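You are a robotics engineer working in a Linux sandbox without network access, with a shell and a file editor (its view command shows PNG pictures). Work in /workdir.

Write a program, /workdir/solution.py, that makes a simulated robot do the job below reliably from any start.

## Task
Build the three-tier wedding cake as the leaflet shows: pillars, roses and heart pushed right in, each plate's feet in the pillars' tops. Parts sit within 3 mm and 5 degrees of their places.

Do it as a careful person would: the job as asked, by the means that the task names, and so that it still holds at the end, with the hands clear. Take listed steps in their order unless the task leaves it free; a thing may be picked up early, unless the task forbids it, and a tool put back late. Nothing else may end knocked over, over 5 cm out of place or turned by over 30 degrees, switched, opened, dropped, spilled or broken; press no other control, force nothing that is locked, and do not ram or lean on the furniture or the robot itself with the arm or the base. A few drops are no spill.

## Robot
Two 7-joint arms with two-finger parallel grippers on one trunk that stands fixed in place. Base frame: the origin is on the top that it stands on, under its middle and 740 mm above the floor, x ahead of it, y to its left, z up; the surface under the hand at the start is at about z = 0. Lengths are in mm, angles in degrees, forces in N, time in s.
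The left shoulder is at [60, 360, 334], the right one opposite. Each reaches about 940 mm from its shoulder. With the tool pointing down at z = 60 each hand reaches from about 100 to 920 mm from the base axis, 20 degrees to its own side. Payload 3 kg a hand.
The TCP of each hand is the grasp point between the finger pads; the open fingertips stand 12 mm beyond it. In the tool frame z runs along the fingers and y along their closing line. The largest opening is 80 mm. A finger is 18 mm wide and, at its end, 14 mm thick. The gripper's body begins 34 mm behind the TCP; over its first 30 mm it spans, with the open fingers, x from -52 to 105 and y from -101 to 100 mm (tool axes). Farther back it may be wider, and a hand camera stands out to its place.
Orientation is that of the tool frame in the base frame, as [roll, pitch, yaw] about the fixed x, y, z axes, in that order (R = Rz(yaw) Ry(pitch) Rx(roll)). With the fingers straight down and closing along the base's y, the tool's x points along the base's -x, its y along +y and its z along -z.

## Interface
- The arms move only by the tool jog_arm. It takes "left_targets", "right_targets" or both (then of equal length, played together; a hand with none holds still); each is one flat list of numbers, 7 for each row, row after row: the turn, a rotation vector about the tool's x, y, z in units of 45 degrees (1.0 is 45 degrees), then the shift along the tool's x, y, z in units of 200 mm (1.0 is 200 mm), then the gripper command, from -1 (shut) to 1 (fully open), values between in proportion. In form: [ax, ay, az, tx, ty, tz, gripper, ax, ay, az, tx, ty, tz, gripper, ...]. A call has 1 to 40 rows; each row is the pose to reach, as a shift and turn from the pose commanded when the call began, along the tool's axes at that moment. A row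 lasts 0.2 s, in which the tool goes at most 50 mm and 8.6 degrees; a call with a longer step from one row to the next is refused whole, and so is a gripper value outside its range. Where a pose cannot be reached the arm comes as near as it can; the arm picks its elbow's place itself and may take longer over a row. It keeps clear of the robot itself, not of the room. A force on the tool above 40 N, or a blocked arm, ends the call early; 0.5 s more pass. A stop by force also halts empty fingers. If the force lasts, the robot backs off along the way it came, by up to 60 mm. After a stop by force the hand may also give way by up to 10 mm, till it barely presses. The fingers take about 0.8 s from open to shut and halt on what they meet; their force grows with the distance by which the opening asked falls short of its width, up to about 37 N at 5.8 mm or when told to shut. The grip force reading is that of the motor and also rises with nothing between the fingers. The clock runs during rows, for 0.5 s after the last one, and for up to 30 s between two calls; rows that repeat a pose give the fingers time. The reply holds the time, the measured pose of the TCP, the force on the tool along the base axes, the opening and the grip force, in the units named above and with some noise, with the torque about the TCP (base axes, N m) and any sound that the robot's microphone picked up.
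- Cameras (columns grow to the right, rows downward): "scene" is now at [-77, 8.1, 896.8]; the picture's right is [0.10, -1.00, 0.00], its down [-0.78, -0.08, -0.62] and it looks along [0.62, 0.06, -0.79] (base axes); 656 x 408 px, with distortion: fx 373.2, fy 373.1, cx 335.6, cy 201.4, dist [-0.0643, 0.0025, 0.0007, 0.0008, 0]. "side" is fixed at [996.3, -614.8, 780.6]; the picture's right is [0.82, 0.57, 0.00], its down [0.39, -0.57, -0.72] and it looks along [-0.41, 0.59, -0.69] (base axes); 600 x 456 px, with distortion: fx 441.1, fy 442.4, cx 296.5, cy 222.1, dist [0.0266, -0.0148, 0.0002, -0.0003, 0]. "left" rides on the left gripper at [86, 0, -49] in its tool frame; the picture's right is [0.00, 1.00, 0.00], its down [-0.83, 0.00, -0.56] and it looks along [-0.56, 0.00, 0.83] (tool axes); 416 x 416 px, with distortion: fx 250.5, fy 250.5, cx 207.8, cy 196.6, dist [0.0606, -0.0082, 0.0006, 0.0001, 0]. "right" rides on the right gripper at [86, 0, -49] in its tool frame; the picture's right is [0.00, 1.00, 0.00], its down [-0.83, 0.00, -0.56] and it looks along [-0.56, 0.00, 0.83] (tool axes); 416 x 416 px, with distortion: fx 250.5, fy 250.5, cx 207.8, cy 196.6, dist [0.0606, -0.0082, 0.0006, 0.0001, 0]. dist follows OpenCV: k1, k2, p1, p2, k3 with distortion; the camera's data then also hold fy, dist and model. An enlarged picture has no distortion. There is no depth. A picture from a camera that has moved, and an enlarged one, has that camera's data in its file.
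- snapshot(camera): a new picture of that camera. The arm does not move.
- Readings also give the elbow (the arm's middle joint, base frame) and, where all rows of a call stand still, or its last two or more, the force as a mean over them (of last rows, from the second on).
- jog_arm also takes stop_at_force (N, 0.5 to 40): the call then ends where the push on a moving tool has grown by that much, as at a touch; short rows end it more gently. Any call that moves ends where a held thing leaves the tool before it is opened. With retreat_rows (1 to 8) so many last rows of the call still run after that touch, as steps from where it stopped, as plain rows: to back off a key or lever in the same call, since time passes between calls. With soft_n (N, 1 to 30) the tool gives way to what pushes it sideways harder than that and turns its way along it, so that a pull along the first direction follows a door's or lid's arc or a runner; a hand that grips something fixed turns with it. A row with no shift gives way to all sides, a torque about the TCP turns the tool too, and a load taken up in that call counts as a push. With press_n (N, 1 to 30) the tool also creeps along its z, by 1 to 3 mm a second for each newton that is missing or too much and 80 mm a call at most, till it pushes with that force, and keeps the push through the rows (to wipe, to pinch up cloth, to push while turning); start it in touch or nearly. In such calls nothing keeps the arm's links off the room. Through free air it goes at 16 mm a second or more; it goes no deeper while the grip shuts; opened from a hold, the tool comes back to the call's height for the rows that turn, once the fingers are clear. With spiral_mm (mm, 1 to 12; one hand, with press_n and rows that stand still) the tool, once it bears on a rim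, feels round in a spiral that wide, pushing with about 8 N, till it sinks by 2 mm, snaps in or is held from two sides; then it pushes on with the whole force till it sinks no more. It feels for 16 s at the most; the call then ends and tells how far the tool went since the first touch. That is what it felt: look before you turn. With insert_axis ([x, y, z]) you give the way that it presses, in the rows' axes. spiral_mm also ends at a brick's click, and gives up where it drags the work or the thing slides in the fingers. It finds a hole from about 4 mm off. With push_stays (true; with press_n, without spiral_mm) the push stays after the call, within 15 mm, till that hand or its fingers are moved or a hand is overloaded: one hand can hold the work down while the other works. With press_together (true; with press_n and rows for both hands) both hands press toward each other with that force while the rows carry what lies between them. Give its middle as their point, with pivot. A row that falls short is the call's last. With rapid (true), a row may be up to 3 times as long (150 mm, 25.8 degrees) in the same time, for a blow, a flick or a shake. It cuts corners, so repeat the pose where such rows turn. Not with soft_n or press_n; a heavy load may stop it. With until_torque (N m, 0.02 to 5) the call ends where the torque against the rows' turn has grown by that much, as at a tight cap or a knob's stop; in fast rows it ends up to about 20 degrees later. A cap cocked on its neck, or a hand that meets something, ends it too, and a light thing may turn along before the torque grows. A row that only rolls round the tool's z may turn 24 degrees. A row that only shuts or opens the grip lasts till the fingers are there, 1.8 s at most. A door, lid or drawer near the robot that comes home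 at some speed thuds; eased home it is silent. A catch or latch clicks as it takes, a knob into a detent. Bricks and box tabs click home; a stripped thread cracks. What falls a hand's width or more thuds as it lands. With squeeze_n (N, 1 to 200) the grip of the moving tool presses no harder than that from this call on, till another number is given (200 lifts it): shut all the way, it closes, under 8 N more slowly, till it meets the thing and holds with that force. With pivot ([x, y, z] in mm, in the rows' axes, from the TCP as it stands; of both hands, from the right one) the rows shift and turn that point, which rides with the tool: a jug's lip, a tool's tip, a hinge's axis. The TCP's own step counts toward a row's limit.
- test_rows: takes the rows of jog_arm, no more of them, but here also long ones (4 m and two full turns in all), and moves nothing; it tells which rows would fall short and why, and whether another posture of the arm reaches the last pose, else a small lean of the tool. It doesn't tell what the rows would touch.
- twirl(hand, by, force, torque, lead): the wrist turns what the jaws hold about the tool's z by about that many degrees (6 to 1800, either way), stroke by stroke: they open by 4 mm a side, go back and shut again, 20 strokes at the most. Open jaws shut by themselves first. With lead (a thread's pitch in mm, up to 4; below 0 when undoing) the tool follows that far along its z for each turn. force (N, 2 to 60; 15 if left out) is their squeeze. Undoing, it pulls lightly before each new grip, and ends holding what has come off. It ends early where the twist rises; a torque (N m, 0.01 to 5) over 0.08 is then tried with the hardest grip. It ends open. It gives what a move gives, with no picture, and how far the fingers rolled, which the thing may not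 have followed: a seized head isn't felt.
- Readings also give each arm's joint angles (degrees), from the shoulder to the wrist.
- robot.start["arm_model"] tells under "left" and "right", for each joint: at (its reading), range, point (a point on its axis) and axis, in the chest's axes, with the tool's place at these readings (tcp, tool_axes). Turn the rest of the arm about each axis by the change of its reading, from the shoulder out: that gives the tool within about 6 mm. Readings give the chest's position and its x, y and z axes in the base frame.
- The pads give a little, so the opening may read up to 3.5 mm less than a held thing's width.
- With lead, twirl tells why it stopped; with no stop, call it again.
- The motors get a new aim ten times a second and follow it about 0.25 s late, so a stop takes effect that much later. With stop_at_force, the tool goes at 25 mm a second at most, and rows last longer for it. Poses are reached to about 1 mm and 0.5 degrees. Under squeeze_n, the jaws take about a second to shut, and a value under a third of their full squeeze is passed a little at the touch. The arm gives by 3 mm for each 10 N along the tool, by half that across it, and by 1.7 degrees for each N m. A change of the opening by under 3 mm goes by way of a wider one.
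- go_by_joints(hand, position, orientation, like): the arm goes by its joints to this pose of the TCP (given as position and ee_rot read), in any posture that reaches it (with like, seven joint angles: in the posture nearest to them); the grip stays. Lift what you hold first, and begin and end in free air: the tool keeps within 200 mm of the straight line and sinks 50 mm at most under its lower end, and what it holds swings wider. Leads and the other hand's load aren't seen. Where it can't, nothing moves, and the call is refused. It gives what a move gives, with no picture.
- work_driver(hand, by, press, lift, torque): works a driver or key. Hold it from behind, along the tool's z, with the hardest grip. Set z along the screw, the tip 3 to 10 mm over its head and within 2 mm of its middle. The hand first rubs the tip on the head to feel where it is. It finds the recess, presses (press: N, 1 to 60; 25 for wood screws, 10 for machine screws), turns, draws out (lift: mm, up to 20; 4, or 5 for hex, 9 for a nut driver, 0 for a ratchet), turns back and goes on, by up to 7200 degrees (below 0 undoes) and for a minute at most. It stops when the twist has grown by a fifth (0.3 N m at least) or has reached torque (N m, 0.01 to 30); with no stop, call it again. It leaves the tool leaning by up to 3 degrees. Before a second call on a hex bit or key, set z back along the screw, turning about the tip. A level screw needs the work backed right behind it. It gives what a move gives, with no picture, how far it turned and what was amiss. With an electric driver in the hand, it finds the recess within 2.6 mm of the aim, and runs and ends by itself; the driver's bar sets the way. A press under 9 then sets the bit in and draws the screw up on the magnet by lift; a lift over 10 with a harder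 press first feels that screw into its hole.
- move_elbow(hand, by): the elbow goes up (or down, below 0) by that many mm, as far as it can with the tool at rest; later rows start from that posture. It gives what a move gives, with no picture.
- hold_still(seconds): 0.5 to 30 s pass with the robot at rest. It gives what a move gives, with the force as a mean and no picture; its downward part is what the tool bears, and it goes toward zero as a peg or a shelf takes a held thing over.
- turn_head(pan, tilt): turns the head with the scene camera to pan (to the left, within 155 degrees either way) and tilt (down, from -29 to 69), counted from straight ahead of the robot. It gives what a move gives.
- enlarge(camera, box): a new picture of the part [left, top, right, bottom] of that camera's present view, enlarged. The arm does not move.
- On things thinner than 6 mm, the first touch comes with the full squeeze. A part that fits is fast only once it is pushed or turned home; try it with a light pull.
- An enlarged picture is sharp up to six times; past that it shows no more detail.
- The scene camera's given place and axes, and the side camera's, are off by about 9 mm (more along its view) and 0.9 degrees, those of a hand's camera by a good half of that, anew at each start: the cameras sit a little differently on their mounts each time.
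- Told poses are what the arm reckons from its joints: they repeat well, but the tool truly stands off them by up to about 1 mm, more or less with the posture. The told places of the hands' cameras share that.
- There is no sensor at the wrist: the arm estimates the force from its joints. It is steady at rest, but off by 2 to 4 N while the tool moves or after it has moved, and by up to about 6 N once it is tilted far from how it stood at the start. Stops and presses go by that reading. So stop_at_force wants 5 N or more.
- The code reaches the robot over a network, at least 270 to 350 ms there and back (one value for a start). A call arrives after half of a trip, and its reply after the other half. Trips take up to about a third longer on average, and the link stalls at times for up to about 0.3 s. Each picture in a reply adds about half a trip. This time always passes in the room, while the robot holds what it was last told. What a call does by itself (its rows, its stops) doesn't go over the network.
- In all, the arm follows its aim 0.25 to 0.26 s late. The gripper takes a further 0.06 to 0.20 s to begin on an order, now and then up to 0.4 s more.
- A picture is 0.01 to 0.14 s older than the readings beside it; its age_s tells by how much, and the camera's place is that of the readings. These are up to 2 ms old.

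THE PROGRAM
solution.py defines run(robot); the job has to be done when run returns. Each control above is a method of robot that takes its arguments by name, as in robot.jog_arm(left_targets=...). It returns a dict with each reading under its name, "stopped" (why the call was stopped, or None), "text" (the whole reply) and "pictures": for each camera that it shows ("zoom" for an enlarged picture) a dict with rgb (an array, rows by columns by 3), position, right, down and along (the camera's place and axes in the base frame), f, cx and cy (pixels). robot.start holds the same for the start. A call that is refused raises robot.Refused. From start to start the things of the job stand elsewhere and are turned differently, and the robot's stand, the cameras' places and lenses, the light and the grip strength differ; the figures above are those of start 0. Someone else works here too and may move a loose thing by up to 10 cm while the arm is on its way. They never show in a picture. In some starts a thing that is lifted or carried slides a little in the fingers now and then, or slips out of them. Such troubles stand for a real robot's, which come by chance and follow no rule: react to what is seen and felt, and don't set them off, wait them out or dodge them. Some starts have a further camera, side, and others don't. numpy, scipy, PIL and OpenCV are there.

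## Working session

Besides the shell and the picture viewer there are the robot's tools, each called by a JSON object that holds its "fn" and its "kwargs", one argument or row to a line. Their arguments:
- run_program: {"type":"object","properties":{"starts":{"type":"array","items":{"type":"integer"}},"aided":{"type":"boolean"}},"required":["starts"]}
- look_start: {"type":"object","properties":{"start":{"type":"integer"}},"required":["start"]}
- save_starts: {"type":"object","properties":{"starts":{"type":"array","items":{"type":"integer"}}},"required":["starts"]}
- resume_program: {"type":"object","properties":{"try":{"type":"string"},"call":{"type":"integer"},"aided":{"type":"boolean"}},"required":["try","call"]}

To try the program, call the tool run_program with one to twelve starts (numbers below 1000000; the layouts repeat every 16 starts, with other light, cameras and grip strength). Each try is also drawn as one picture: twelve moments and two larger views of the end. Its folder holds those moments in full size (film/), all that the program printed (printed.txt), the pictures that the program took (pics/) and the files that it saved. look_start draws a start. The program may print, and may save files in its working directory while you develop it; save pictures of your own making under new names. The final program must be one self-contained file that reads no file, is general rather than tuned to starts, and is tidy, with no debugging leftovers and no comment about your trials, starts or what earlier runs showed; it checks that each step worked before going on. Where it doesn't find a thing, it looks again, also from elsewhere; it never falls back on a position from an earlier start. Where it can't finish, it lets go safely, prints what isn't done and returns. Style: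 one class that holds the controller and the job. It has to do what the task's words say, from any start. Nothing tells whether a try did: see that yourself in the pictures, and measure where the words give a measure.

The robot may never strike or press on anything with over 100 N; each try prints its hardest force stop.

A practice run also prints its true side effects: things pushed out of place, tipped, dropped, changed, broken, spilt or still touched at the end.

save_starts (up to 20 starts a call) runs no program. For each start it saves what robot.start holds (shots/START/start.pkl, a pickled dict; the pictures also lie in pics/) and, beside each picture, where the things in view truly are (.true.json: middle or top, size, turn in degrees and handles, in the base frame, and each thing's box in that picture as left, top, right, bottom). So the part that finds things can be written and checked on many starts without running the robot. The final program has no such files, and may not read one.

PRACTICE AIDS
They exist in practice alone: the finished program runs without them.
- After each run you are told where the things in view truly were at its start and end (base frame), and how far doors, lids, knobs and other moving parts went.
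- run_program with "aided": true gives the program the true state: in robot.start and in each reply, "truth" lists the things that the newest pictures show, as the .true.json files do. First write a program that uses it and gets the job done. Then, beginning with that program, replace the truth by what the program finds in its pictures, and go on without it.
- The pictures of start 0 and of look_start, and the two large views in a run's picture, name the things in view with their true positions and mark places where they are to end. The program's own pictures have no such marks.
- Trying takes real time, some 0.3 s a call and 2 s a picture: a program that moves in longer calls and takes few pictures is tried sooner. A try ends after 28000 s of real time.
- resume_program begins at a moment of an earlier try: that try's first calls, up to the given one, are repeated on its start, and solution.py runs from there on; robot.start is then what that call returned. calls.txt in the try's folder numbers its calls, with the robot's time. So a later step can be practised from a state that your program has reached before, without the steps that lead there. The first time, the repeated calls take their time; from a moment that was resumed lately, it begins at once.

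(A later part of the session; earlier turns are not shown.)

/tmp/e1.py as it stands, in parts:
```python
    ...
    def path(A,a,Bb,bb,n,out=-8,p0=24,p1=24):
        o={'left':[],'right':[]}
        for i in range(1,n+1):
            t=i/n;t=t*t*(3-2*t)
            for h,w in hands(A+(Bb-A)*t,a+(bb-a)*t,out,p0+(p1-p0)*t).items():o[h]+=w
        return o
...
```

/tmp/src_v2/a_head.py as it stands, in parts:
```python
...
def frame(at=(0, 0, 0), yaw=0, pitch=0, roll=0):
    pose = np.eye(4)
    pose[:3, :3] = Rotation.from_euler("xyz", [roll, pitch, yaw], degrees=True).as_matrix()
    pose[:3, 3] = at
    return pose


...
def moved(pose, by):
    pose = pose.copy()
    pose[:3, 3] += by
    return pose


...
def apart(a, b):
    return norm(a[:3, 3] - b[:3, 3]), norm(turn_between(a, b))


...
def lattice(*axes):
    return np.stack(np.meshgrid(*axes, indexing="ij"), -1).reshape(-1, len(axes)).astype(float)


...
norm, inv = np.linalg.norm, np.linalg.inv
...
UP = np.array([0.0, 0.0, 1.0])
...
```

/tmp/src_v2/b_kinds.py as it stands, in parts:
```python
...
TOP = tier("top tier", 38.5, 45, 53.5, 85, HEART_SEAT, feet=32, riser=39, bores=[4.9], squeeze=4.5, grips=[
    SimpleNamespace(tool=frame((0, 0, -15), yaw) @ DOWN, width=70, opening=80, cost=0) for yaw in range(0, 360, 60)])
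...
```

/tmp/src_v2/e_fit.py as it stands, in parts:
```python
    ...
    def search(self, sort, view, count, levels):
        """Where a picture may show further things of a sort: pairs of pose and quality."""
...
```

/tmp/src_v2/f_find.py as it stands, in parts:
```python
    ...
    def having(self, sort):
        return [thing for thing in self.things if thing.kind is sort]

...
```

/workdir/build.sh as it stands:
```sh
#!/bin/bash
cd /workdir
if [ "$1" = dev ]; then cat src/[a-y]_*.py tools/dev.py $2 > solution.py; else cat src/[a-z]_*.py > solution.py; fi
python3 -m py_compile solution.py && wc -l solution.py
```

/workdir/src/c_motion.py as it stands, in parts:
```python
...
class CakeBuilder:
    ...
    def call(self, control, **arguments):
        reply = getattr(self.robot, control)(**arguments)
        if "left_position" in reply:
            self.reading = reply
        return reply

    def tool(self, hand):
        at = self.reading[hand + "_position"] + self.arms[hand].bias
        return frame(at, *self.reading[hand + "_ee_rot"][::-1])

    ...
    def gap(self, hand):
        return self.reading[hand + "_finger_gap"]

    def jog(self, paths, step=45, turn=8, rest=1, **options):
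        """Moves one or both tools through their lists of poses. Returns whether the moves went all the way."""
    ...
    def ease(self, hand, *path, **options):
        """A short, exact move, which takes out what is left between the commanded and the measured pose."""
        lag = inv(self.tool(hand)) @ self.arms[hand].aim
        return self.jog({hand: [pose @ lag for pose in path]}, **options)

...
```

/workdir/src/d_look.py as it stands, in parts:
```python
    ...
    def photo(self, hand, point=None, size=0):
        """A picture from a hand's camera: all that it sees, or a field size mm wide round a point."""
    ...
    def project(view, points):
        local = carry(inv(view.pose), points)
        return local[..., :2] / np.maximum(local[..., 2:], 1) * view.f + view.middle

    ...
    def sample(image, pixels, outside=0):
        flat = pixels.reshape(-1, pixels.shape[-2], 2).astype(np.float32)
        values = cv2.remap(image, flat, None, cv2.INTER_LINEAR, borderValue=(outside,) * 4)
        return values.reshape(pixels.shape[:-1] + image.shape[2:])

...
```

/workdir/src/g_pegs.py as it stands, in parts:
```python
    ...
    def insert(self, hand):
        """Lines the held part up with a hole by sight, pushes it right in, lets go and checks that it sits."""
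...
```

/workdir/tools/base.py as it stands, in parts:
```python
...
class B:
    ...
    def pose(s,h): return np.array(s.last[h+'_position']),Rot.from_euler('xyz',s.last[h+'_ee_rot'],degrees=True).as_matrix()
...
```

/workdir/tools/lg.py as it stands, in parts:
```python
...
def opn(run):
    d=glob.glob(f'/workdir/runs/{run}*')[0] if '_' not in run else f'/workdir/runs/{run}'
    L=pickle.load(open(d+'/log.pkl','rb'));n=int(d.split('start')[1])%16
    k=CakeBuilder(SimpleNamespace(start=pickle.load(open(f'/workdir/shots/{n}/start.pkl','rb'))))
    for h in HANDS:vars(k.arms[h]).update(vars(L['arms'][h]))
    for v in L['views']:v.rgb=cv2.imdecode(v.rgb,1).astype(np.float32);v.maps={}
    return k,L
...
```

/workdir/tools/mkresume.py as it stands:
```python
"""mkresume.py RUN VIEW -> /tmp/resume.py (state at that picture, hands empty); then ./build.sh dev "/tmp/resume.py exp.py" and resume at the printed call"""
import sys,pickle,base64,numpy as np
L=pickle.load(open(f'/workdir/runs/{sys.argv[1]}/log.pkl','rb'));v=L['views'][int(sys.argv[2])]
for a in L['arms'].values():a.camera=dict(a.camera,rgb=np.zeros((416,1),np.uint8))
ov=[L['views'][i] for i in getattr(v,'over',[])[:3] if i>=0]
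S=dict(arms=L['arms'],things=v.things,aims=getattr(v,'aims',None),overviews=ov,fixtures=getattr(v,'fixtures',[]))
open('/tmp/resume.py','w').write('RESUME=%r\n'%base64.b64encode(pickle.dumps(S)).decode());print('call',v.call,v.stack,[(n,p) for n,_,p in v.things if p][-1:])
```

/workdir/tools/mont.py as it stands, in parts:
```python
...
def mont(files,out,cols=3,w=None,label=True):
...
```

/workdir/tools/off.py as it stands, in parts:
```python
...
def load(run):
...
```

{"fn": "run_program", "kwargs": {
  "starts": [9065,9009,9060,9038,9031,9057],
  "aided": true
}}

```text
start 9065: the program ran to its end; ended at 761 s after 371 calls; force stops 0; side effects: none; picture: runs/039_start9065/film.png
truly, at the start (base frame, mm): middle cake tier middle [456.0, 402.0, 62.0], turned 83.0 degrees; top cake tier middle [542.0, -102.0, 57.0], turned 93.0 degrees; heart topper middle [773.0, 517.0, 60.0], turned 73.0 degrees; tall white pillar middle [668.0, -250.0, 56.0], turned 93.0 degrees; short gold pillar middle [728.0, -247.0, 53.0], turned 93.0 degrees; sugar rose middle [717.0, 334.0, 47.0], turned 73.0 degrees; tall white pillar middle [664.0, -187.0, 56.0], turned 93.0 degrees; short gold pillar middle [724.0, -184.0, 53.0], turned 93.0 degrees; sugar rose middle [735.0, 395.0, 47.0], turned 73.0 degrees; tall white pillar middle [661.0, -124.0, 56.0], turned 93.0 degrees; short gold pillar middle [721.0, -121.0, 53.0], turned 93.0 degrees; sugar rose middle [754.0, 456.0, 47.0], turned 73.0 degrees; bottom cake tier middle [615.0, 150.0, 44.0], turned 90.0 degrees; wedding cake leaflet middle [353.0, -82.0, 133.0], turned 96.0 degrees; narrow wooden riser middle [542.0, -102.0, 18.0], turned 93.0 degrees; pillar block middle [694.0, -186.0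, 22.0], turned 93.0 degrees
truly, at the end (base frame, mm): middle cake tier middle [615.0, 150.0, 174.0], turned 91.0 degrees; top cake tier middle [616.0, 151.0, 273.0], turned 92.0 degrees; heart topper middle [616.0, 151.0, 317.0], turned 90.0 degrees; tall white pillar middle [639.0, 192.0, 100.0], turned 123.0 degrees; short gold pillar middle [631.0, 178.0, 216.0], turned 123.0 degrees; sugar rose middle [576.0, 81.0, 91.0], turned 43.0 degrees; tall white pillar middle [567.0, 149.0, 100.0], turned 122.0 degrees; short gold pillar middle [584.0, 149.0, 216.0], turned 80.0 degrees; sugar rose middle [694.0, 150.0, 91.0], turned 58.0 degrees; tall white pillar middle [639.0, 109.0, 100.0], turned 108.0 degrees; short gold pillar middle [632.0, 123.0, 216.0], turned 106.0 degrees; sugar rose middle [576.0, 218.0, 91.0], turned 44.0 degrees; wide wooden riser middle [454.0, 400.0, 18.0], turned 83.0 degrees
Setback: the middle tier did not come up between the hands
The cake is built.

start 9009: the program ran to its end; ended at 709 s after 349 calls; force stops 0; side effects: none; picture: runs/039_start9009/film.png
truly, at the start (base frame, mm): middle cake tier middle [520.0, 293.0, 62.0], turned 89.0 degrees; top cake tier middle [547.0, -233.0, 57.0], turned 123.0 degrees; heart topper middle [768.0, 461.0, 60.0], turned 96.0 degrees; tall white pillar middle [687.0, -266.0, 56.0], turned 89.0 degrees; short gold pillar middle [747.0, -268.0, 53.0], turned 89.0 degrees; sugar rose middle [787.0, 270.0, 47.0], turned 96.0 degrees; tall white pillar middle [689.0, -203.0, 56.0], turned 89.0 degrees; short gold pillar middle [749.0, -205.0, 53.0], turned 89.0 degrees; sugar rose middle [780.0, 334.0, 47.0], turned 96.0 degrees; tall white pillar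 middle [690.0, -140.0, 56.0], turned 89.0 degrees; short gold pillar middle [750.0, -142.0, 53.0], turned 89.0 degrees; sugar rose middle [774.0, 397.0, 47.0], turned 96.0 degrees; bottom cake tier middle [615.0, 50.0, 44.0], turned 90.0 degrees; wedding cake leaflet middle [341.0, -340.0, 133.0], turned 87.0 degrees; narrow wooden riser middle [547.0, -233.0, 18.0], turned 123.0 degrees; wide wooden riser middle [520.0, 293.0, 18.0], turned 89.0 degrees
truly, at the end (base frame, mm): middle cake tier middle [614.0, 50.0, 174.0], turned 91.0 degrees; top cake tier middle [615.0, 50.0, 273.0], turned 91.0 degrees; heart topper middle [615.0, 50.0, 317.0], turned 90.0 degrees; tall white pillar middle [567.0, 50.0, 100.0], turned 119.0 degrees; short gold pillar middle [630.0, 77.0, 216.0], turned 105.0 degrees; sugar rose middle [695.0, 50.0, 91.0], turned 81.0 degrees; tall white pillar middle [639.0, 9.0, 100.0], turned 103.0 degrees; short gold pillar middle [631.0, 23.0, 216.0], turned 119.0 degrees; sugar rose middle [576.0, 118.0, 91.0], turned 66.0 degrees; tall white pillar middle [639.0, 91.0, 100.0], turned 104.0 degrees; short gold pillar middle [582.0, 50.0, 216.0], turned 60.0 degrees; sugar rose middle [576.0, -19.0, 91.0], turned 51.0 degrees; wedding cake leaflet middle [341.0, -340.0, 133.0], turned 87.0 degrees
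Setback: the top tier's feet are not over the pillars
The cake is built.

start 9060: the program ran to its end; ended at 763 s after 372 calls; force stops 0; side effects: none; picture: runs/039_start9060/film.png
truly, at the start (base frame, mm): middle cake tier middle [519.0, 349.0, 62.0], turned 124.0 degrees; top cake tier middle [578.0, -197.0, 57.0], turned 90.0 degrees; heart topper middle [701.0, 541.0, 60.0], turned 98.0 degrees; tall white pillar middle [738.0, -289.0, 13.0], turned 91.0 degrees; short gold pillar middle [787.0, -323.0, 37.0], turned 114.0 degrees; sugar rose middle [727.0, 351.0, 47.0], turned 98.0 degrees; tall white pillar middle [727.0, -162.0, 56.0], turned 103.0 degrees; short gold pillar middle [785.0, -149.0, 53.0], turned 103.0 degrees; sugar rose middle [719.0, 414.0, 47.0], turned 98.0 degrees; tall white pillar middle [713.0, -101.0, 56.0], turned 103.0 degrees; short gold pillar middle [772.0, -88.0, 53.0], turned 103.0 degrees; sugar rose middle [710.0, 478.0, 47.0], turned 98.0 degrees; bottom cake tier middle [615.0, 100.0, 44.0], turned 90.0 degrees; wedding cake leaflet middle [362.0, -259.0, 133.0], turned 91.0 degrees; narrow wooden riser middle [578.0, -197.0, 18.0], turned 90.0 degrees; wide wooden riser middle [519.0, 349.0, 18.0], turned 124.0 degrees
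truly, at the end (base frame, mm): middle cake tier middle [616.0, 101.0, 174.0], turned 89.0 degrees; top cake tier middle [616.0, 100.0, 273.0], turned 88.0 degrees; heart topper middle [617.0, 100.0, 317.0], turned 90.0 degrees; tall white pillar middle [567.0, 100.0, 100.0], turned 120.0 degrees; short gold pillar middle [584.0, 101.0, 216.0], turned 111.0 degrees; sugar rose middle [575.0, 168.0, 91.0], turned 83.0 degrees; tall white pillar middle [639.0, 59.0, 100.0], turned 118.0 degrees; short gold pillar middle [631.0, 73.0, 216.0], turned 148.0 degrees; sugar rose middle [694.0, 100.0, 91.0], turned 83.0 degrees; tall white pillar middle [639.0, 142.0, 100.0], turned 118.0 degrees; short gold pillar middle [633.0, 128.0, 216.0], turned 132.0 degrees; sugar rose middle [576.0, 31.0, 91.0], turned 53.0 degrees; wedding cake leaflet middle [362.0, -259.0, 133.0], turned 91.0 degrees
The cake is built.

start 9038: the program ran to its end; ended at 886 s after 413 calls; force stops 0; side effects: none; picture: runs/039_start9038/film.png
truly, at the start (base frame, mm): middle cake tier middle [551.0, 288.0, 62.0], turned 108.0 degrees; top cake tier middle [559.0, -233.0, 57.0], turned 93.0 degrees; heart topper middle [709.0, 430.0, 60.0], turned 99.0 degrees; tall white pillar middle [741.0, -316.0, 56.0], turned 123.0 degrees; short gold pillar middle [747.0, -372.0, 13.0], turned -25.0 degrees; sugar rose middle [739.0, 240.0, 47.0], turned 99.0 degrees; tall white pillar middle [705.0, -220.0, 56.0], turned 110.0 degrees; short gold pillar middle [761.0, -199.0, 53.0], turned 110.0 degrees; sugar rose middle [729.0, 304.0, 47.0], turned 99.0 degrees; tall white pillar middle [580.0, -130.0, 13.0], turned -138.0 degrees; short gold pillar middle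 [677.0, -78.0, 18.0], turned -164.0 degrees; sugar rose middle [719.0, 367.0, 47.0], turned 99.0 degrees; narrow wooden riser middle [559.0, -233.0, 18.0], turned 93.0 degrees; pillar block middle [733.0, -209.0, 22.0], turned 110.0 degrees; wide wooden riser middle [551.0, 288.0, 18.0], turned 108.0 degrees; bottom cake tier middle [615.0, 50.0, 44.0], turned 90.0 degrees
truly, at the end (base frame, mm): middle cake tier middle [615.0, 50.0, 174.0], turned 89.0 degrees; top cake tier middle [615.0, 50.0, 273.0], turned 89.0 degrees; heart topper middle [615.0, 50.0, 317.0], turned 90.0 degrees; tall white pillar middle [639.0, 8.0, 100.0], turned 155.0 degrees; short gold pillar middle [583.0, 51.0, 216.0], turned 128.0 degrees; sugar rose middle [576.0, 118.0, 91.0], turned 83.0 degrees; tall white pillar middle [639.0, 92.0, 100.0], turned 141.0 degrees; short gold pillar middle [632.0, 77.0, 216.0], turned 124.0 degrees; sugar rose middle [694.0, 49.0, 91.0], turned 84.0 degrees; tall white pillar middle [567.0, 50.0, 100.0], turned 22.0 degrees; short gold pillar middle [630.0, 22.0, 216.0], turned -158.0 degrees; sugar rose middle [575.0, -19.0, 91.0], turned 54.0 degrees
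The cake is built.

start 9031: the program ran to its end; ended at 773 s after 363 calls; force stops 0; side effects: none; picture: runs/039_start9031/film.png
truly, at the start (base frame, mm): middle cake tier middle [485.0, 344.0, 62.0], turned 117.0 degrees; top cake tier middle [562.0, -177.0, 57.0], turned 74.0 degrees; heart topper middle [717.0, 446.0, 60.0], turned 109.0 degrees; tall white pillar middle [730.0, -338.0, 56.0], turned 104.0 degrees; short gold pillar middle [788.0, -323.0, 53.0], turned 104.0 degrees; sugar rose middle [779.0, 264.0, 47.0], turned 109.0 degrees; tall white pillar middle [715.0, -277.0, 56.0], turned 104.0 degrees; short gold pillar middle [773.0, -262.0, 53.0], turned 104.0 degrees; sugar rose middle [758.0, 325.0, 47.0], turned 109.0 degrees; tall white pillar middle [699.0, -216.0, 56.0], turned 104.0 degrees; short gold pillar middle [735.0, -102.0, 37.0], turned -166.0 degrees; sugar rose middle [738.0, 385.0, 47.0], turned 109.0 degrees; bottom cake tier middle [615.0, 50.0, 44.0], turned 90.0 degrees; wedding cake leaflet middle [319.0, -296.0, 133.0], turned 90.0 degrees; flower block middle [748.0, 355.0, 22.0], turned 109.0 degrees; wide wooden riser middle [485.0, 344.0, 18.0], turned 117.0 degrees
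truly, at the end (base frame, mm): middle cake tier middle [615.0, 50.0, 174.0], turned 91.0 degrees; top cake tier middle [615.0, 51.0, 273.0], turned 92.0 degrees; heart topper middle [616.0, 51.0, 317.0], turned 90.0 degrees; tall white pillar middle [639.0, 9.0, 100.0], turned 133.0 degrees; short gold pillar middle [631.0, 23.0, 216.0], turned 137.0 degrees; sugar rose middle [575.0, 119.0, 91.0], turned 93.0 degrees; tall white pillar middle [638.0, 92.0, 100.0], turned 135.0 degrees; short gold pillar middle [631.0, 79.0, 216.0], turned 135.0 degrees; sugar rose middle [694.0, 51.0, 91.0], turned 93.0 degrees; tall white pillar middle [567.0, 50.0, 100.0], turned 133.0 degrees; short gold pillar middle [584.0, 49.0, 216.0], turned -87.0 degrees; sugar rose middle [575.0, -18.0, 91.0], turned 79.0 degrees; wedding cake leaflet middle [319.0, -296.0, 133.0], turned 90.0 degrees
Setback: the top tier shifted in the fingers
The cake is built.

start 9057: the program ran to its end; ended at 711 s after 349 calls; force stops 0; side effects: none; picture: runs/039_start9057/film.png
truly, at the start (base frame, mm): middle cake tier middle [520.0, 293.0, 62.0], turned 89.0 degrees; top cake tier middle [547.0, -233.0, 57.0], turned 123.0 degrees; heart topper middle [768.0, 461.0, 60.0], turned 96.0 degrees; tall white pillar middle [687.0, -266.0, 56.0], turned 89.0 degrees; short gold pillar middle [747.0, -267.0, 53.0], turned 89.0 degrees; sugar rose middle [786.0, 270.0, 47.0], turned 96.0 degrees; tall white pillar middle [689.0, -203.0, 56.0], turned 89.0 degrees; short gold pillar middle [749.0, -204.0, 53.0], turned 89.0 degrees; sugar rose middle [780.0, 334.0, 47.0], turned 96.0 degrees; tall white pillar middle [690.0, -140.0, 56.0], turned 89.0 degrees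; short gold pillar middle [750.0, -141.0, 53.0], turned 89.0 degrees; sugar rose middle [774.0, 398.0, 47.0], turned 96.0 degrees; wedding cake leaflet middle [341.0, -340.0, 133.0], turned 87.0 degrees; narrow wooden riser middle [547.0, -233.0, 18.0], turned 123.0 degrees; pillar block middle [719.0, -204.0, 22.0], turned 89.0 degrees
truly, at the end (base frame, mm): middle cake tier middle [615.0, 50.0, 174.0], turned 90.0 degrees; top cake tier middle [615.0, 50.0, 273.0], turned 90.0 degrees; heart topper middle [614.0, 50.0, 317.0], turned 91.0 degrees; tall white pillar middle [639.0, 92.0, 100.0], turned 116.0 degrees; short gold pillar middle [631.0, 77.0, 216.0], turned 104.0 degrees; sugar rose middle [694.0, 50.0, 91.0], turned 81.0 degrees; tall white pillar middle [567.0, 50.0, 100.0], turned 120.0 degrees; short gold pillar middle [583.0, 50.0, 216.0], turned 89.0 degrees; sugar rose middle [575.0, -19.0, 91.0], turned 65.0 degrees; tall white pillar middle [639.0, 8.0, 100.0], turned 108.0 degrees; short gold pillar middle [631.0, 23.0, 216.0], turned 104.0 degrees; sugar rose middle [576.0, 118.0, 91.0], turned 66.0 degrees; wedding cake leaflet middle [341.0, -340.0, 133.0], turned 87.0 degrees
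Setback: the top tier's feet are not over the pillars
The cake is built.
```

```bash
cd /workdir; grep -n -A34 "CRADLE" runs/039_start9065/trace.txt | cut -c1-190 | head -75; echo; grep -B14 -A16 "SETBACK the top tier shifted" runs/039_start9031/trace.txt | cut -c1-190
```

```text
332:347/475 #191 CRADLE [(27, 0, 46, 12), (27, 0, -133, 12)]
333-347/475 #191  park right
334-355/482 #192   . jog l 5 [519.1 468.9 189.5] t152.9 y46.6 lag [0.63 0.31] F [-1.2  0.7  2.5] gap 59.80 0.00 
335-356/484 #193   . jog l 3 [519.3 468.8 124.7] t153.0 y46.7 lag [0.25 0.27] F [-1.7  1.1  0.5] gap 59.80 0.00 
336-364/493 #194   . jog r 34 [393.2 335.1 190. ] t153.0 y-133.2 lag [0.89 0.23] F [-0.2  1.5 -1.1] gap 59.60 0.20 
337-366/495 #195   . go_ r 0 [394.4 335.  190.2] t153.0 y-133.5 lag [0.39 0.31] F [ 0.4  2.1 -0.3] gap 59.60 0.00 
338-368/496 #196   . jog r 3 [394.4 335.6 125. ] t153.0 y-133.5 lag [0.72 0.32] F [0.6 2.5 0. ] gap 59.60 0.20 
339-368/497 #197   photo 82 left ['build', 'persist', 'mount_middle']
340-368/498 #198   photo 83 right ['build', 'persist', 'mount_middle']
341-368/498 #198  fit 61 refit middle tier [82, 83] q 0.51 [456.9 401.9  95. ] t0.0 y172.8 d [0.2 0.1 0. ] a0.0
342-370/500 #199   . jog l 3 [519.5 468.5  64.1] t153.0 y46.6 lag [0.71 0.29] F [-1.8  0.8  1.9] gap 59.80 0.10 
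343-370/500 #199   . jog r 3 [394.  335.1  64.5] t153.0 y-133.5 lag [0.32 0.32] F [ 0.7  2.3 -0.1] gap 59.60 0.10 
344-373/502 #200   . jog l 8 [518.9 468.7  34.5] t153.0 y46.7 lag [0.53 0.27] F [-1.6  1.8  1.3] gap 59.80 0.20 
345-373/502 #200   . jog r 8 [394.2 334.9  35. ] t153.0 y-133.4 lag [0.26 0.22] F [ 0.6  1.3 -0.5] gap 59.60 0.00 
346-375/504 #201   . jog l 5 [512.9 462.3  34.7] t153.0 y46.7 lag [0.41 0.27] F [0.2 3.1 1.1] gap 59.80 0.20 
347-375/504 #201   . jog r 5 [400.1 341.5  35. ] t152.8 y-133.4 lag [0.26 0.3 ] F [0.1 1.6 0.9] gap 59.60 0.10 
348-378/510 #202   . jog l 14 [511.3 460.8  35.3] t153.2 y46.9 lag [2.93 0.38] F [4.1 7.6 1.1] gap 60.10 0.50 
349-378/510 #202   . jog r 14 [402.1 344.3  34.6] t152.8 y-133.4 lag [1.81 0.3 ] F [-4.4 -3.4  0.8] gap 59.80 0.70 
350-384/519 #203   . jog l 22 [509.7 458.9  36. ] t153.2 y47.1 lag [4.54 0.43] F [ 6.   9.  -0.1] gap 60.30 0.50 
351-384/519 #203   . jog r 22 [404.7 346.   34.2] t152.8 y-133.8 lag [2.78 0.64] F [-5.6 -5.7 -0.4] gap 59.80 0.70 
352-388/526 #204   . jog l 18 [507.4 456.2  43.4] t153.2 y46.8 lag [0.93 0.35] F [ 0.8  4.  -0.8] gap 60.10 0.70 
353-388/526 #204   . jog r 18 [405.5 347.4  42.5] t153.1 y-133.4 lag [1.73 0.24] F [-2.  -0.3 -1.8] gap 59.80 0.40 
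354-388/527 #205   photo 84 left ['mount_middle', 'sags', 'sag']
355-388/527 #205  sag left 7.0/7.5/7.2 [([459.0, 405.0, 66.0], 2)]
356-388/528 #206   photo 85 right ['mount_middle', 'sags', 'sag']
357-388/528 #206  sag right 3.0/2.8/2.5 [([459.0, 405.0, 66.0], 2)]
358-397/540 #207   . jog l 38 [512.4 461.6  44.1] t153.0 y46.7 lag [0.93 0.27] F [-1.8  1.9  2.6] gap 59.80 0.40 
359-397/540 #207   . jog r 38 [400.5 342.1  44.1] t153.0 y-133.4 lag [0.68 0.22] F [-0.2  2.4 -1.5] gap 59.60 0.10 
360-399/544 #208   . jog l 6 [518.7 469.1  43.5] t153.0 y46.7 lag [0.87 0.27] F [-1.2  0.4  1.6] gap 59.80 0.00 
361-399/544 #208   . jog r 6 [394.4 335.3  43.6] t153.0 y-133.4 lag [0.48 0.22] F [-0.2  1.8 -1.2] gap 59.60 0.10 
362-401/546 #209   . jog l 6 [518.6 468.8 133.7] t153.0 y46.7 lag [0.77 0.27] F [-1.1  1.   1.4] gap 59.80 0.00 
363-401/546 #209   . jog r 6 [394.6 335.1 134.2] t153.0 y-133.5 lag [0.67 0.32] F [0.8 3.  0.3] gap 59.60 0.00 
364-401/546 #209 SETBACK the middle tier did not come up between the hands
365-401/546 #209 RECOVER
366-411/556 #210   . jog r 40 [ 514.2 -418.2  441.2] t177.9 y-153.7 lag [0.48 0.22] F [-0.1 -0.5  0.6] gap 59.60 0.00 
--
381:433/579 #217 CRADLE [(30, 0, 52, 12), (30, 0, -127, 12)]
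382-433/579 #217  park right
383-438/582 #218   . jog l 6 [508.6 477.1 190. ] t149.9 y52.2 lag [0.98 0.1 ] F [-1.2  1.4  1.4] gap 59.80 0.10 
384-439/583 #219   . jog l 3 [509.3 477.7 124.3] t149.9 y52.3 lag [0.39 0.16] F [-0.9  0.7  0.5] gap 59.80 0.20 
385-447/589 #220   . jog r 35 [397.1 333.2 189.4] t150.0 y-128.0 lag [0.69 0.15] F [ 0.   1.9 -0.1] gap 59.60 0.00 
386-449/592 #221   . go_ r 0 [397.2 333.  189.8] t150.0 y-128.0 lag [0.31 0.15] F [ 1.1  2.4 -1.6] gap 59.60 0.00 
387-451/593 #222   . jog r 3 [397.9 333.1 124.1] t150.0 y-128.0 lag [0.52 0.17] F [ 1.3  2.  -0.4] gap 59.60 0.00 
388-451/594 #223   photo 88 left ['build', 'persist', 'mount_middle']
389-451/595 #224   photo 89 right ['build', 'persist', 'mount_middle']
390-451/595 #224  fit 63 refit middle tier [88, 89] q 0.54 [453.9 405.4  95. ] t0.0 y166.2 d [0.4 0.2 0. ] a0.0
391-453/597 #225   . jog l 3 [509.2 477.5  63.6] t149.9 y52.3 lag [0.83 0.16] F [-1.   1.2  0.4] gap 59.80 0.00 
392-453/597 #225   . jog r 3 [397.7 333.4  64.9] t150.0 y-127.9 lag [0.7  0.07] F [ 0.3  2.2 -2.2] gap 59.60 0.10 
393-456/598 #226   . jog l 8 [509.2 477.2  34.8] t150.0 y52.3 lag [0.6  0.13] F [-1.3  1.4  1.3] gap 59.80 0.10 
394-456/598 #226   . jog r 8 [397.6 332.8  34. ] t150.0 y-127.9 lag [0.46 0.07] F [ 0.7  2.8 -1. ] gap 59.60 0.00 
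395-457/600 #227   . jog l 4 [503.4 470.2  33.8] t150.0 y52.3 lag [0.83 0.13] F [-0.9  2.4  1.3] gap 59.80 0.40 
396-457/600 #227   . jog r 4 [403.  340.   34.4] t150.0 y-127.9 lag [0.17 0.07] F [ 1.   3.1 -1.1] gap 59.60 0.00 
397-461/606 #228   . jog l 15 [500.9 467.9  33.9] t150.1 y52.3 lag [2.02 0.16] F [1.5 4.8 1.2] gap 60.10 0.50 
398-461/606 #228   . jog r 15 [405.3 343.3  33.6] t150.1 y-128.0 lag [1.76 0.2 ] F [-1.3 -0.2 -0.7] gap 59.80 0.10 
399-467/614 #229   . jog l 24 [498.7 465.   34.4] t150.2 y52.4 lag [2.73 0.3 ] F [ 1.4  6.1 -0.3] gap 60.10 0.60 
400-467/614 #229   . jog r 24 [408.3 346.5  33.8] t150.1 y-128.0 lag [1.84 0.2 ] F [-3.2 -2.5 -1.1] gap 59.80 0.30 
401-471/620 #230   . jog l 18 [498.1 463.3  42.7] t150.0 y52.3 lag [1.14 0.12] F [ 1.1  4.5 -1.6] gap 60.10 0.10 
402-471/620 #230   . jog r 18 [408.9 347.2  42. ] t150.2 y-128.0 lag [1.61 0.31] F [-1.3 -0.9 -1.9] gap 59.60 0.10 
403-471/622 #231   photo 90 left ['mount_middle', 'sags', 'sag']
404-471/622 #231  sag left 2.0/2.2/2.2 [([453.0, 405.0, 69.0], 0)]
405-471/624 #232   photo 91 right ['mount_middle', 'sags', 'sag']
406-471/624 #232  sag right 1.8/1.5/1.2 [([453.0, 405.0, 69.0], 0)]
407-481/637 #233   . jog l 40 [642.2 222.4 170.8] t150.0 y65.6 lag [2.23 0.25] F [-0.9  7.1  0. ] gap 60.10 0.30 
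408-481/637 #233   . jog r 40 [583.   86.5 171.4] t150.2 y-114.6 lag [1.76 0.4 ] F [-1.8 -2.2 -1.3] gap 59.60 0.20 
409-482/640 #234   . jog l 3 [644.7 217.2 171.3] t150.1 y66.0 lag [1.47 0.24] F [-0.2  4.8 -0.8] gap 60.10 0.70 
410-482/640 #234   . jog r 3 [586.   81.8 170.7] t150.2 y-114.3 lag [1.78 0.36] F [-1.1 -0.9 -1.3] gap 59.80 0.30 
411-482/642 #235   photo 92 left ['mount_middle', 'sags', 'sag']
412-482/642 #235  sag left 1.2/1.5/1.5 [([615.0, 150.0, 198.0], 0)]
413-482/643 #236   photo 93 right ['mount_middle', 'sags', 'sag']
414-482/643 #236  sag right 0.8/0.8/0.5 [([615.0, 150.0, 198.0], 0)]
415-486/649 #237   . jog l 11 [644.4 217.  154.8] t150.0 y66.0 lag [1.43 0.22] F [-0.1  4.   0.1] gap 60.10 0.50 

662/853 #312   photo 123 right ['persist', 'mount_top', 'take']
662/853 #312  fit 104 refit top tier [122, 123] q 0.83 [ 561.8 -176.7   85. ] t0.0 y163.5 d [-0.2 -0.2  0. ] a0.0
664/854 #313   . jog r 2 [ 562.3 -176.7   90.2] t179.9 y-136.5 lag [0.27 0.33] F [-0.3  1.2 -0.3] gap 80.00 0.10 
666/856 #314   . jog r 7 [ 562.3 -176.4   70. ] t179.6 y-136.5 lag [0.49 0.14] F [-0.7  0.3  0.5] gap 80.00 0.00 
669/858 #315   . jog r 4 [ 562.1 -176.3   69.8] t179.6 y-136.5 lag [0.35 0.14] F [-0.5  0.5  0.5] gap 69.00 3.00 
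672/862 #316   . jog r 2 [ 561.2 -176.5   95.2] t179.6 y-136.5 lag [0.66 0.22] F [-0.6 -1.  -1.5] gap 62.70 4.90 
672/862 #316 WORK right [614.8  50.5 286. ] t180.0 y-119.1 room 10
678/871 #317   . jog l 22 [613.4 288.  308.3] t124.1 y-88.7 lag [0.14 0.21] F [-0.5  2.2  2.5] gap 60.20 0.10 
681/877 #318   . jog r 13 [614.7  50.6 319.1] t179.9 y-119.0 lag [0.91 0.2 ] F [-0.5 -0.3 -0.8] gap 62.70 5.10 
683/879 #319   . jog r 2 [614.9  50.  318.1] t179.9 y-119.1 lag [0.48 0.15] F [-0.4  0.1 -0.6] gap 62.70 5.10 
683/879 #319  eyes ['right', 'left']
683/880 #320   photo 124 right ['build', 'persist', 'mount_top']
683/883 #321   photo 125 left ['build', 'persist', 'mount_top']
683/883 #321  fit 105 gauge top tier [124, 125] q 0.28 [614.7  50.1 323.8] t0.4 y-175.5 d [-0.3  0.1 -9.3] a1.1
683/883 #321 SETBACK the top tier shifted in the fingers
683/883 #321 RECOVER
683/883 #321 WORK right [615.1  50.4 295.3] t179.8 y-118.0 room 10
686/886 #322   . jog l 2 [608.9 287.8 308.1] t124.1 y-87.7 lag [0.32 0.16] F [1.5 1.2 2.9] gap 60.20 0.10 
688/888 #323   . jog r 4 [615.1  50.2 399.9] t179.7 y-118.1 lag [0.21 0.23] F [-0.5  0.4 -1.4] gap 62.70 4.80 
689/890 #324   . jog r 3 [614.7  50.2 327.3] t179.7 y-118.1 lag [0.43 0.23] F [-1.   0.1 -0.4] gap 62.70 5.00 
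689/890 #324  eyes ['right', 'left']
689/891 #325   photo 126 right ['build', 'persist', 'mount_top']
689/893 #326   photo 127 left ['build', 'persist', 'mount_top']
689/893 #326  fit 106 gauge top tier [126, 127] q 0.32 [614.4  50.3 332.7] t0.2 y-174.1 d [-0.1  0.1 -0.2] a0.6
692/896 #327   . jog r 4 [615.9  50.3 311.3] t179.8 y-118.5 lag [0.51 0.04] F [-1.8 -0.5 -0.6] gap 62.70 4.60 
692/897 #328   photo 128 right ['build', 'persist', 'mount_top']
692/899 #329   photo 129 left ['build', 'persist', 'mount_top']
692/899 #329  fit 107 gauge top tier [128, 129] q 0.31 [616.   50.2 317.1] t0.5 y-175.5 d [ 0.3 -0.3  0.3] a1.2
692/899 #329  feet 0.36
692/899 #329  feet 0.03
695/902 #330   . jog r 3 [614.6  50.6 305.2] t179.3 y-117.5 lag [0.34 0.21] F [-0.8 -0.7 -1.7] gap 62.70 4.70 
```

```bash
cd /workdir && python3 - <<'E'
import glob,re,numpy as np
for f in sorted(glob.glob('runs/0[23][0-9]_*/trace.txt')):
    if f[5:8]<'023':continue
    L=open(f).read().split('\n');s=f[5:-10]
    out=''
    for i,l in enumerate(L):
        if 'CRADLE' in l and 'None' not in l:
            j=next((j for j in range(i,len(L)) if 'refit middle' in L[j]),None)
            if j is None:continue
            F=[np.array(re.search(r'F \[(.*?)\]',x)[1].split(),float) for x in L[j+1:j+13] if '. jog' in x]
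            if len(F)<12:continue
            H=[np.linalg.norm(((F[k]-F[2])-(F[k+1]-F[3]))[:2])/2 for k in (4,6,8,10)]
            sag=[re.search(r'sag \w+ (\S+)',x)[1] for x in L[j:j+20] if ' sag ' in x and 'photo' not in x][:2]
            out+=' | %s H %s %s'%(re.search(r'\[\((\S+), (\d+), (\S+),',l).groups(),np.round(H,1),sag)
        if re.search('TAKE \w+ top tier',l):
            j=[j for j in range(i,min(i+40,len(L))) if 'refit top' in L[j]]
            if len(j)<2:continue
            g=[re.search(r'gap (\S+) (\S+)',x).groups() for x in L[j[1]+1:j[1]+5] if '. jog' in x][-2:]
            d=next((re.search(r'd \[(.*?)\]',x)[1].split()[2] for x in L[j[1]:j[1]+30] if 'gauge top' in x),None)
            out+=' || top %s dz %s'%(['/'.join(x) for x in g],d)
    print(s,out)
E
```

```text
023_start212  | ('30', '180', '45') H [1.4 3.8 5.3 3.4] ['0.8/1.0/0.8'] || top ['70.70/2.50', '67.70/2.40'] dz -0.3
023_start215  | ('30', '0', '92') H [0.8 6.2 5.6 3.5] ['1.5/1.5/1.5', '1.0/1.0/1.0'] || top ['70.60/2.60', '67.00/2.80'] dz -0.5
023_start217  | ('27', '0', '46') H [1.2 3.7 6.4 3.3] ['1.5/1.8/1.5', '2.0/2.2/2.0'] || top ['71.10/2.70', '68.10/2.00'] dz -3.4
023_start219  | ('30', '0', '43') H [2.4 5.8 4.7 5.4] ['1.2/1.5/1.2', '0.5/0.5/0.5'] || top ['71.80/2.40', '67.10/3.60'] dz -1.6
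023_start220 
023_start221  | ('30', '0', '23') H [0.8 8.2 5.9 4.9] ['1.2/1.5/1.2', '1.2/1.5/1.5'] || top ['66.60/5.70', '60.80/9.60'] dz -9.6
024_start212 
025_start219  | ('30', '0', '43') H [1.1 5.4 4.1 2.9] ['1.0/1.2/1.2', '0.8/1.0/0.8'] || top ['70.70/4.30', '66.60/2.70'] dz -1.7
026_start304  | ('30', '0', '80') H [0.7 3.7 3.7 2.9] ['0.8/0.8/0.8', '1.8/2.0/2.0'] || top ['69.20/1.70', '66.20/2.30'] dz -4.9
026_start309  | ('27', '180', '28') H [0.6 7.6 4.7 1.8] ['2.5/2.8/2.5'] || top ['70.80/1.90', '69.10/1.60'] dz 0.2
026_start314  | ('30', '0', '44') H [1.8 5.3 3.2 3.5] ['2.0/2.0/1.8', '1.5/1.5/1.5'] || top ['70.90/3.20', '68.20/2.60'] dz -0.2
026_start316  | ('30', '0', '47') H [1.2 3.6 5.6 2.9] ['3.2/3.2/3.2', '1.0/0.8/0.8'] || top ['71.30/3.80', '68.40/2.30'] dz 0.8
026_start318  | ('27', '180', '30') H [0.3 2.7 4.4 3.4] ['2.2/2.2/2.2'] || top ['68.40/7.00', '62.40/6.40'] dz -12.6
026_start319  | ('30', '180', '21') H [1.6 4.3 4.7 3.4] ['-0.2/0.0/-0.2', '0.2/0.2/0.0'] || top ['69.30/4.00', '66.70/3.10'] dz -1.7
028_start1008  | ('30', '0', '80') H [0.5 5.5 5.7 1.6] ['1.2/2.0/1.2', '1.0/1.2/1.2'] || top ['72.00/3.30', '67.00/3.50'] dz -0.8
028_start409  | ('27', '0', '46') H [2.7 9.6 9.1 4.9] ['2.8/2.8/2.8', '3.8/3.8/3.8'] || top ['69.70/2.10', '67.50/2.90'] dz -1.
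028_start5012  | ('30', '180', '45') H [1.3 4.4 5.6 3.4] ['1.0/1.0/1.0'] || top ['68.50/13.00', '64.60/3.40'] dz -1.1
029_start409  || top ['70.50/1.30', '67.80/1.70'] dz -4.3
030_start513  | ('30', '0', '46') H [2.2 5.3 6.3 4.1] ['1.5/1.8/1.8', '0.5/0.8/0.8'] || top ['70.40/2.40', '68.70/1.00'] dz -0.7
030_start518  | ('30', '0', '52') H [1.1 3.  4.2 3.1] ['1.0/1.2/1.5', '1.0/1.2/1.2'] || top ['71.50/2.50', '69.60/1.40'] dz None || top ['70.20/9.30', '66.20/2.70'] dz -11.4
030_start521  | ('27', '0', '46') H [0.7 5.4 6.7 2. ] ['2.0/2.0/2.0', '2.5/2.5/2.5'] || top ['70.40/2.50', '67.30/2.60'] dz None || top ['70.40/3.30', '67.30/2.60'] dz -0.6
030_start523 
030_start525  | ('30', '0', '23') H [0.7 4.4 5.1 3.7] ['1.0/1.2/1.2', '1.2/1.2/1.0'] || top ['68.40/7.30', '66.00/3.00'] dz -0.4
031_start523 
032_start525  || top ['69.30/5.30', '68.60/1.80'] dz -0.5
039_start9009  | ('30', '0', '46') H [0.4 4.  5.4 3.5] ['1.0/1.0/0.8', '-0.2/0.0/0.0'] || top ['66.20/6.30', '65.30/2.70'] dz -0.7
039_start9031  | ('30', '0', '92') H [1.6 5.3 6.  3.9] ['0.5/0.8/0.5', '0.2/0.5/0.2'] || top ['69.00/3.00', '62.70/4.90'] dz -9.3
039_start9038  | ('27', '180', '30') H [1.4 5.4 5.6 3.5] ['0.5/0.8/0.5'] || top ['71.00/1.50', '67.40/2.60'] dz 0.1
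039_start9057  | ('30', '0', '46') H [1.4 3.4 6.  2.9] ['0.2/0.5/0.5', '0.2/0.2/0.0'] || top ['69.00/3.10', '65.50/3.30'] dz -0.
039_start9060  | ('30', '180', '45') H [1.6 2.6 2.4 3.2] ['0.5/0.8/0.8'] || top ['67.90/7.20', '63.50/4.20'] dz -4.3
039_start9065  | ('27', '0', '46') H [1.3 7.5 9.9 3.1] ['7.0/7.5/7.2', '3.0/2.8/2.5'] | ('30', '0', '52') H [0.4 4.  6.  4. ] ['2.0/2.2/2.2', '1.8/1.5/1.2'] || top ['71.00/2.20', '67.60/2.40'] dz -1.<stdin>:15: SyntaxWarning: invalid escape sequence '\w'
```

```bash
cd /workdir && PYTHONPATH=$PYTHONPATH:tools python3 tools/mkresume.py 039_start9031 123 && cat > /tmp/x.py <<'E'
def DEV(k):
    tier=k.having(TOP)[0];h='right';arm=k.arms[h]
    tier.pose=frame((561.8,-176.7,85),163.5)
    grip=min(TOP.grips,key=lambda g:apart(tier.pose@g.tool,k.tool(h))[1])
    def rel():
        k.photo(h);t=[t for t in k.truth if 'top cake' in t['name']][0]
        return round(t['centre'][2]+28-15-k.tool(h)[2,3],1),t
    for wait in WAITS:
        hold=tier.pose@grip.tool;G=[]
        def g():G.append('%.1f/%.1f'%(k.gap(h),k.reading[h+'_finger_force']))
        k.ease(h,hold@frame((0,0,-20)));k.ease(h,hold,step=4,stop_at_force=7)
        k.grip(h,0,4.5);g()
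        for i in range(wait):k.call('hold_still',seconds=0.5);g()
        k.jog({h:[moved(arm.aim,25*UP)]},stop_at_force=12);G.append('lift');g()
        a,_=rel();up=arm.aim
        k.jog({h:[moved(up,200*UP),up]});g()
        b,t=rel()
        print('wait',wait,*G,'slide',a,b,t['size'])
        k.ease(h,moved(hold,(1-b)*UP),step=2,stop_at_force=5);k.grip(h,80);k.jog({h:[moved(arm.aim,45*UP)]},step=20)
        _,t=rel();tier.pose[:2,3]=t['centre'][:2]
WAITS=[3,0,3,0,3,0,3,0]
E
./build.sh dev "/tmp/resume.py /tmp/x.py"; python3 - <<'E'
import pickle,sys
sys.path.insert(0,'/workdir/tools')
for r in '039_start9065','039_start9031','028_start409','039_start9057':
    L=pickle.load(open(f'/workdir/runs/{r}/log.pkl','rb'))
    for nm in 'middle','top cake':
        T=[t for v in L['views'] for t in v.truth or [] if nm in t['name']]
        print(r,T[0]['size'],T[-1]['size'])
print(T[-1])
E
```

```text
call 312 ['build', 'persist', 'mount_top', 'take'] [('short pillar', np.True_)]
1869 solution.py
039_start9065 [158.0, 158.0, 66.0] [158.0, 158.0, 66.0]
039_start9065 [106.0, 106.0, 56.0] [106.0, 106.0, 56.0]
039_start9031 [158.0, 158.0, 66.0] [158.0, 158.0, 66.0]
039_start9031 [106.0, 106.0, 56.0] [106.0, 106.0, 56.0]
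028_start409 [158.0, 158.0, 66.0] [158.0, 158.0, 66.0]
028_start409 [106.0, 106.0, 56.0] [106.0, 106.0, 56.0]
039_start9057 [158.0, 158.0, 66.0] [158.0, 158.0, 66.0]
039_start9057 [106.0, 106.0, 56.0] [106.0, 106.0, 56.0]
{'name': 'top cake tier', 'centre': [615.0, 50.0, 273.0], 'size': [106.0, 106.0, 56.0], 'yaw': 90.0, 'tilt': 0, 'foot_top_z': [245.0, 301.0]}
```

{"fn": "resume_program", "kwargs": {
  "try": "039_start9031",
  "call": 312,
  "aided": true
}}

```text
start 9031: the program ran to its end; ended at 839 s after 100 calls; force stops 0; side effects: none; picture: runs/040_start9031/film.png
truly, at the start (base frame, mm): middle cake tier middle [485.0, 344.0, 62.0], turned 117.0 degrees; top cake tier middle [562.0, -177.0, 57.0], turned 74.0 degrees; heart topper middle [717.0, 446.0, 60.0], turned 109.0 degrees; tall white pillar middle [730.0, -338.0, 56.0], turned 104.0 degrees; short gold pillar middle [788.0, -323.0, 53.0], turned 104.0 degrees; sugar rose middle [779.0, 264.0, 47.0], turned 109.0 degrees; tall white pillar middle [715.0, -277.0, 56.0], turned 104.0 degrees; short gold pillar middle [773.0, -262.0, 53.0], turned 104.0 degrees; sugar rose middle [758.0, 325.0, 47.0], turned 109.0 degrees; tall white pillar middle [699.0, -216.0, 56.0], turned 104.0 degrees; short gold pillar middle [735.0, -102.0, 37.0], turned -166.0 degrees; sugar rose middle [738.0, 385.0, 47.0], turned 109.0 degrees; bottom cake tier middle [615.0, 50.0, 44.0], turned 90.0 degrees; wedding cake leaflet middle [319.0, -296.0, 133.0], turned 90.0 degrees; flower block middle [748.0, 355.0, 22.0], turned 109.0 degrees; wide wooden riser middle [485.0, 344.0, 18.0], turned 117.0 degrees
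truly, at the end (base frame, mm): middle cake tier middle [615.0, 50.0, 174.0], turned 91.0 degrees; top cake tier middle [562.0, -175.0, 57.0], turned 73.0 degrees; heart topper middle [717.0, 446.0, 60.0], turned 109.0 degrees; tall white pillar middle [639.0, 9.0, 100.0], turned 133.0 degrees; short gold pillar middle [631.0, 23.0, 216.0], turned 136.0 degrees; sugar rose middle [575.0, 119.0, 91.0], turned 93.0 degrees; tall white pillar middle [638.0, 92.0, 100.0], turned 135.0 degrees; short gold pillar middle [630.0, 79.0, 216.0], turned 135.0 degrees; sugar rose middle [694.0, 51.0, 91.0], turned 93.0 degrees; tall white pillar middle [567.0, 50.0, 100.0], turned 133.0 degrees; short gold pillar middle [583.0, 50.0, 216.0], turned -89.0 degrees; sugar rose middle [575.0, -18.0, 91.0], turned 79.0 degrees; narrow wooden riser middle [562.0, -176.0, 18.0], turned 74.0 degrees; pillar block middle [744.0, -269.0, 22.0], turned 104.0 degrees; bottom cake tier middle [615.0, 50.0, 44.0], turned 90.0 degrees; wedding cake leaflet middle [319.0, -296.0, 133.0], turned 90.0 degrees
wait 3 69.3/2.6 67.0/9.7 63.7/1.5 63.8/4.2 lift 63.8/4.3 63.8/4.8 slide 0.7 0.7 [106.0, 106.0, 56.0]
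wait 0 69.6/11.2 lift 65.8/3.0 65.9/3.0 slide 0.3 -0.1 [106.0, 106.0, 56.0]
wait 3 69.0/2.9 65.0/17.1 63.0/4.8 63.2/4.8 lift 63.2/5.1 63.2/4.8 slide 0.2 0.1 [106.0, 106.0, 56.0]
wait 0 68.0/3.0 lift 63.0/4.5 63.0/4.0 slide -9.2 -8.7 [106.0, 106.0, 56.0]
wait 3 67.8/0.3 61.4/9.6 60.8/3.5 61.1/4.9 lift 61.1/5.1 61.1/5.0 slide 0.1 -0.0 [106.0, 106.0, 56.0]
wait 0 66.2/2.9 lift 64.0/2.2 64.0/3.0 slide -4.8 -4.6 [106.0, 106.0, 56.0]
wait 3 67.0/8.3 65.6/13.4 65.0/2.4 65.0/2.7 lift 65.0/2.7 65.0/2.2 slide 0.2 -0.1 [106.0, 106.0, 56.0]
wait 0 65.9/11.2 lift 64.8/3.0 64.8/2.9 slide 0.3 0.1 [106.0, 106.0, 56.0]
```

```bash
cd /workdir; cat > /tmp/d1.py <<'E'
from lg import *
def dia(k,v,c,z):
    # radius of the icing's top edge by direction
    th=np.arange(0,360,15);rs=np.arange(28,48,0.1);out=[]
    g=cv2.GaussianBlur(v.rgb.mean(2),(0,0),1)
    return g
k0,L0=opn('039_start9031');k,L=opn('040_start9031')
ims=[]
for kk,v in [(k0,L0['views'][123])]+[(k,L['views'][i]) for i in (2,11,23)]:
    t=[t for t in v.truth if 'top cake' in t['name']][0];c=np.array(t['centre'])+[0,0,28-3]
    P=lattice(np.arange(-60,60,0.3),np.arange(-60,60,0.3),[0]).reshape(400,400,3)+c
    im=kk.sample(v.rgb,kk.project(v,P)).astype(np.uint8)[:,:,::-1].copy()
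    cv2.circle(im,(200,200),int(37/0.3),(0,255,0),1);ims.append(im)
mont(ims,'/tmp/m.png',4)
E
PYTHONPATH=$PYTHONPATH:tools python3 /tmp/d1.py
```

```text
(no output)
```

View /tmp/m.png

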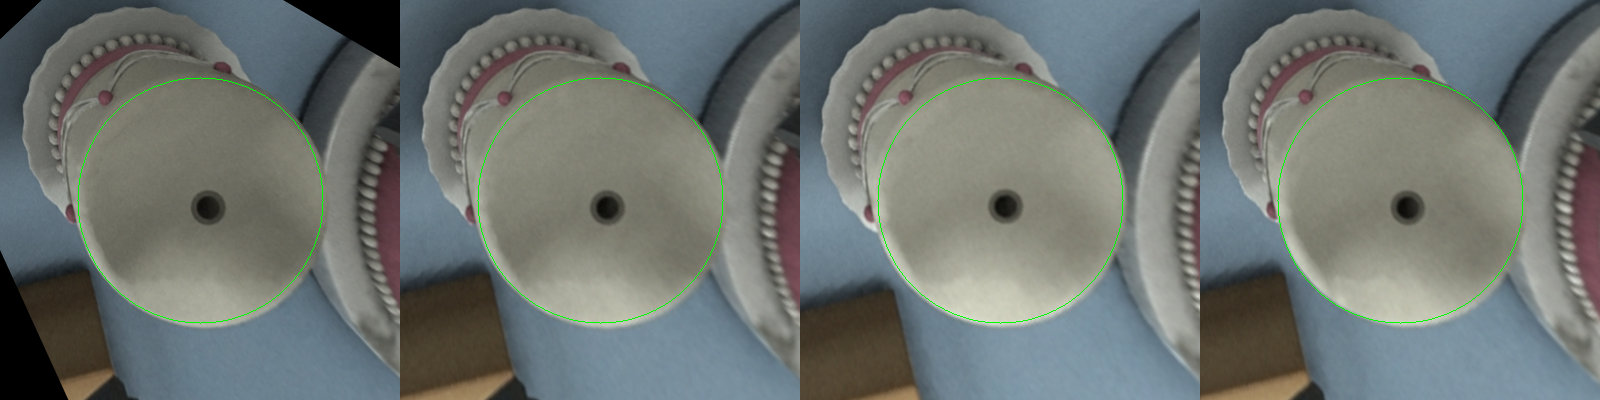

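```bash
cd /workdir && sed -i 's/for wait in WAITS:/for wait,to in WAITS:/; s/k.grip(h,0,4.5)/k.grip(h,to,4.5)/; s/print(.wait.,wait,/print("to",to,/; s/^WAITS=.*/WAITS=[(4,66),(4,66),(4,68),(4,68),(4,64),(4,64),(4,67),(4,65)]/' /tmp/x.py && ./build.sh dev "/tmp/resume.py /tmp/x.py"
```

```text
1869 solution.py
```

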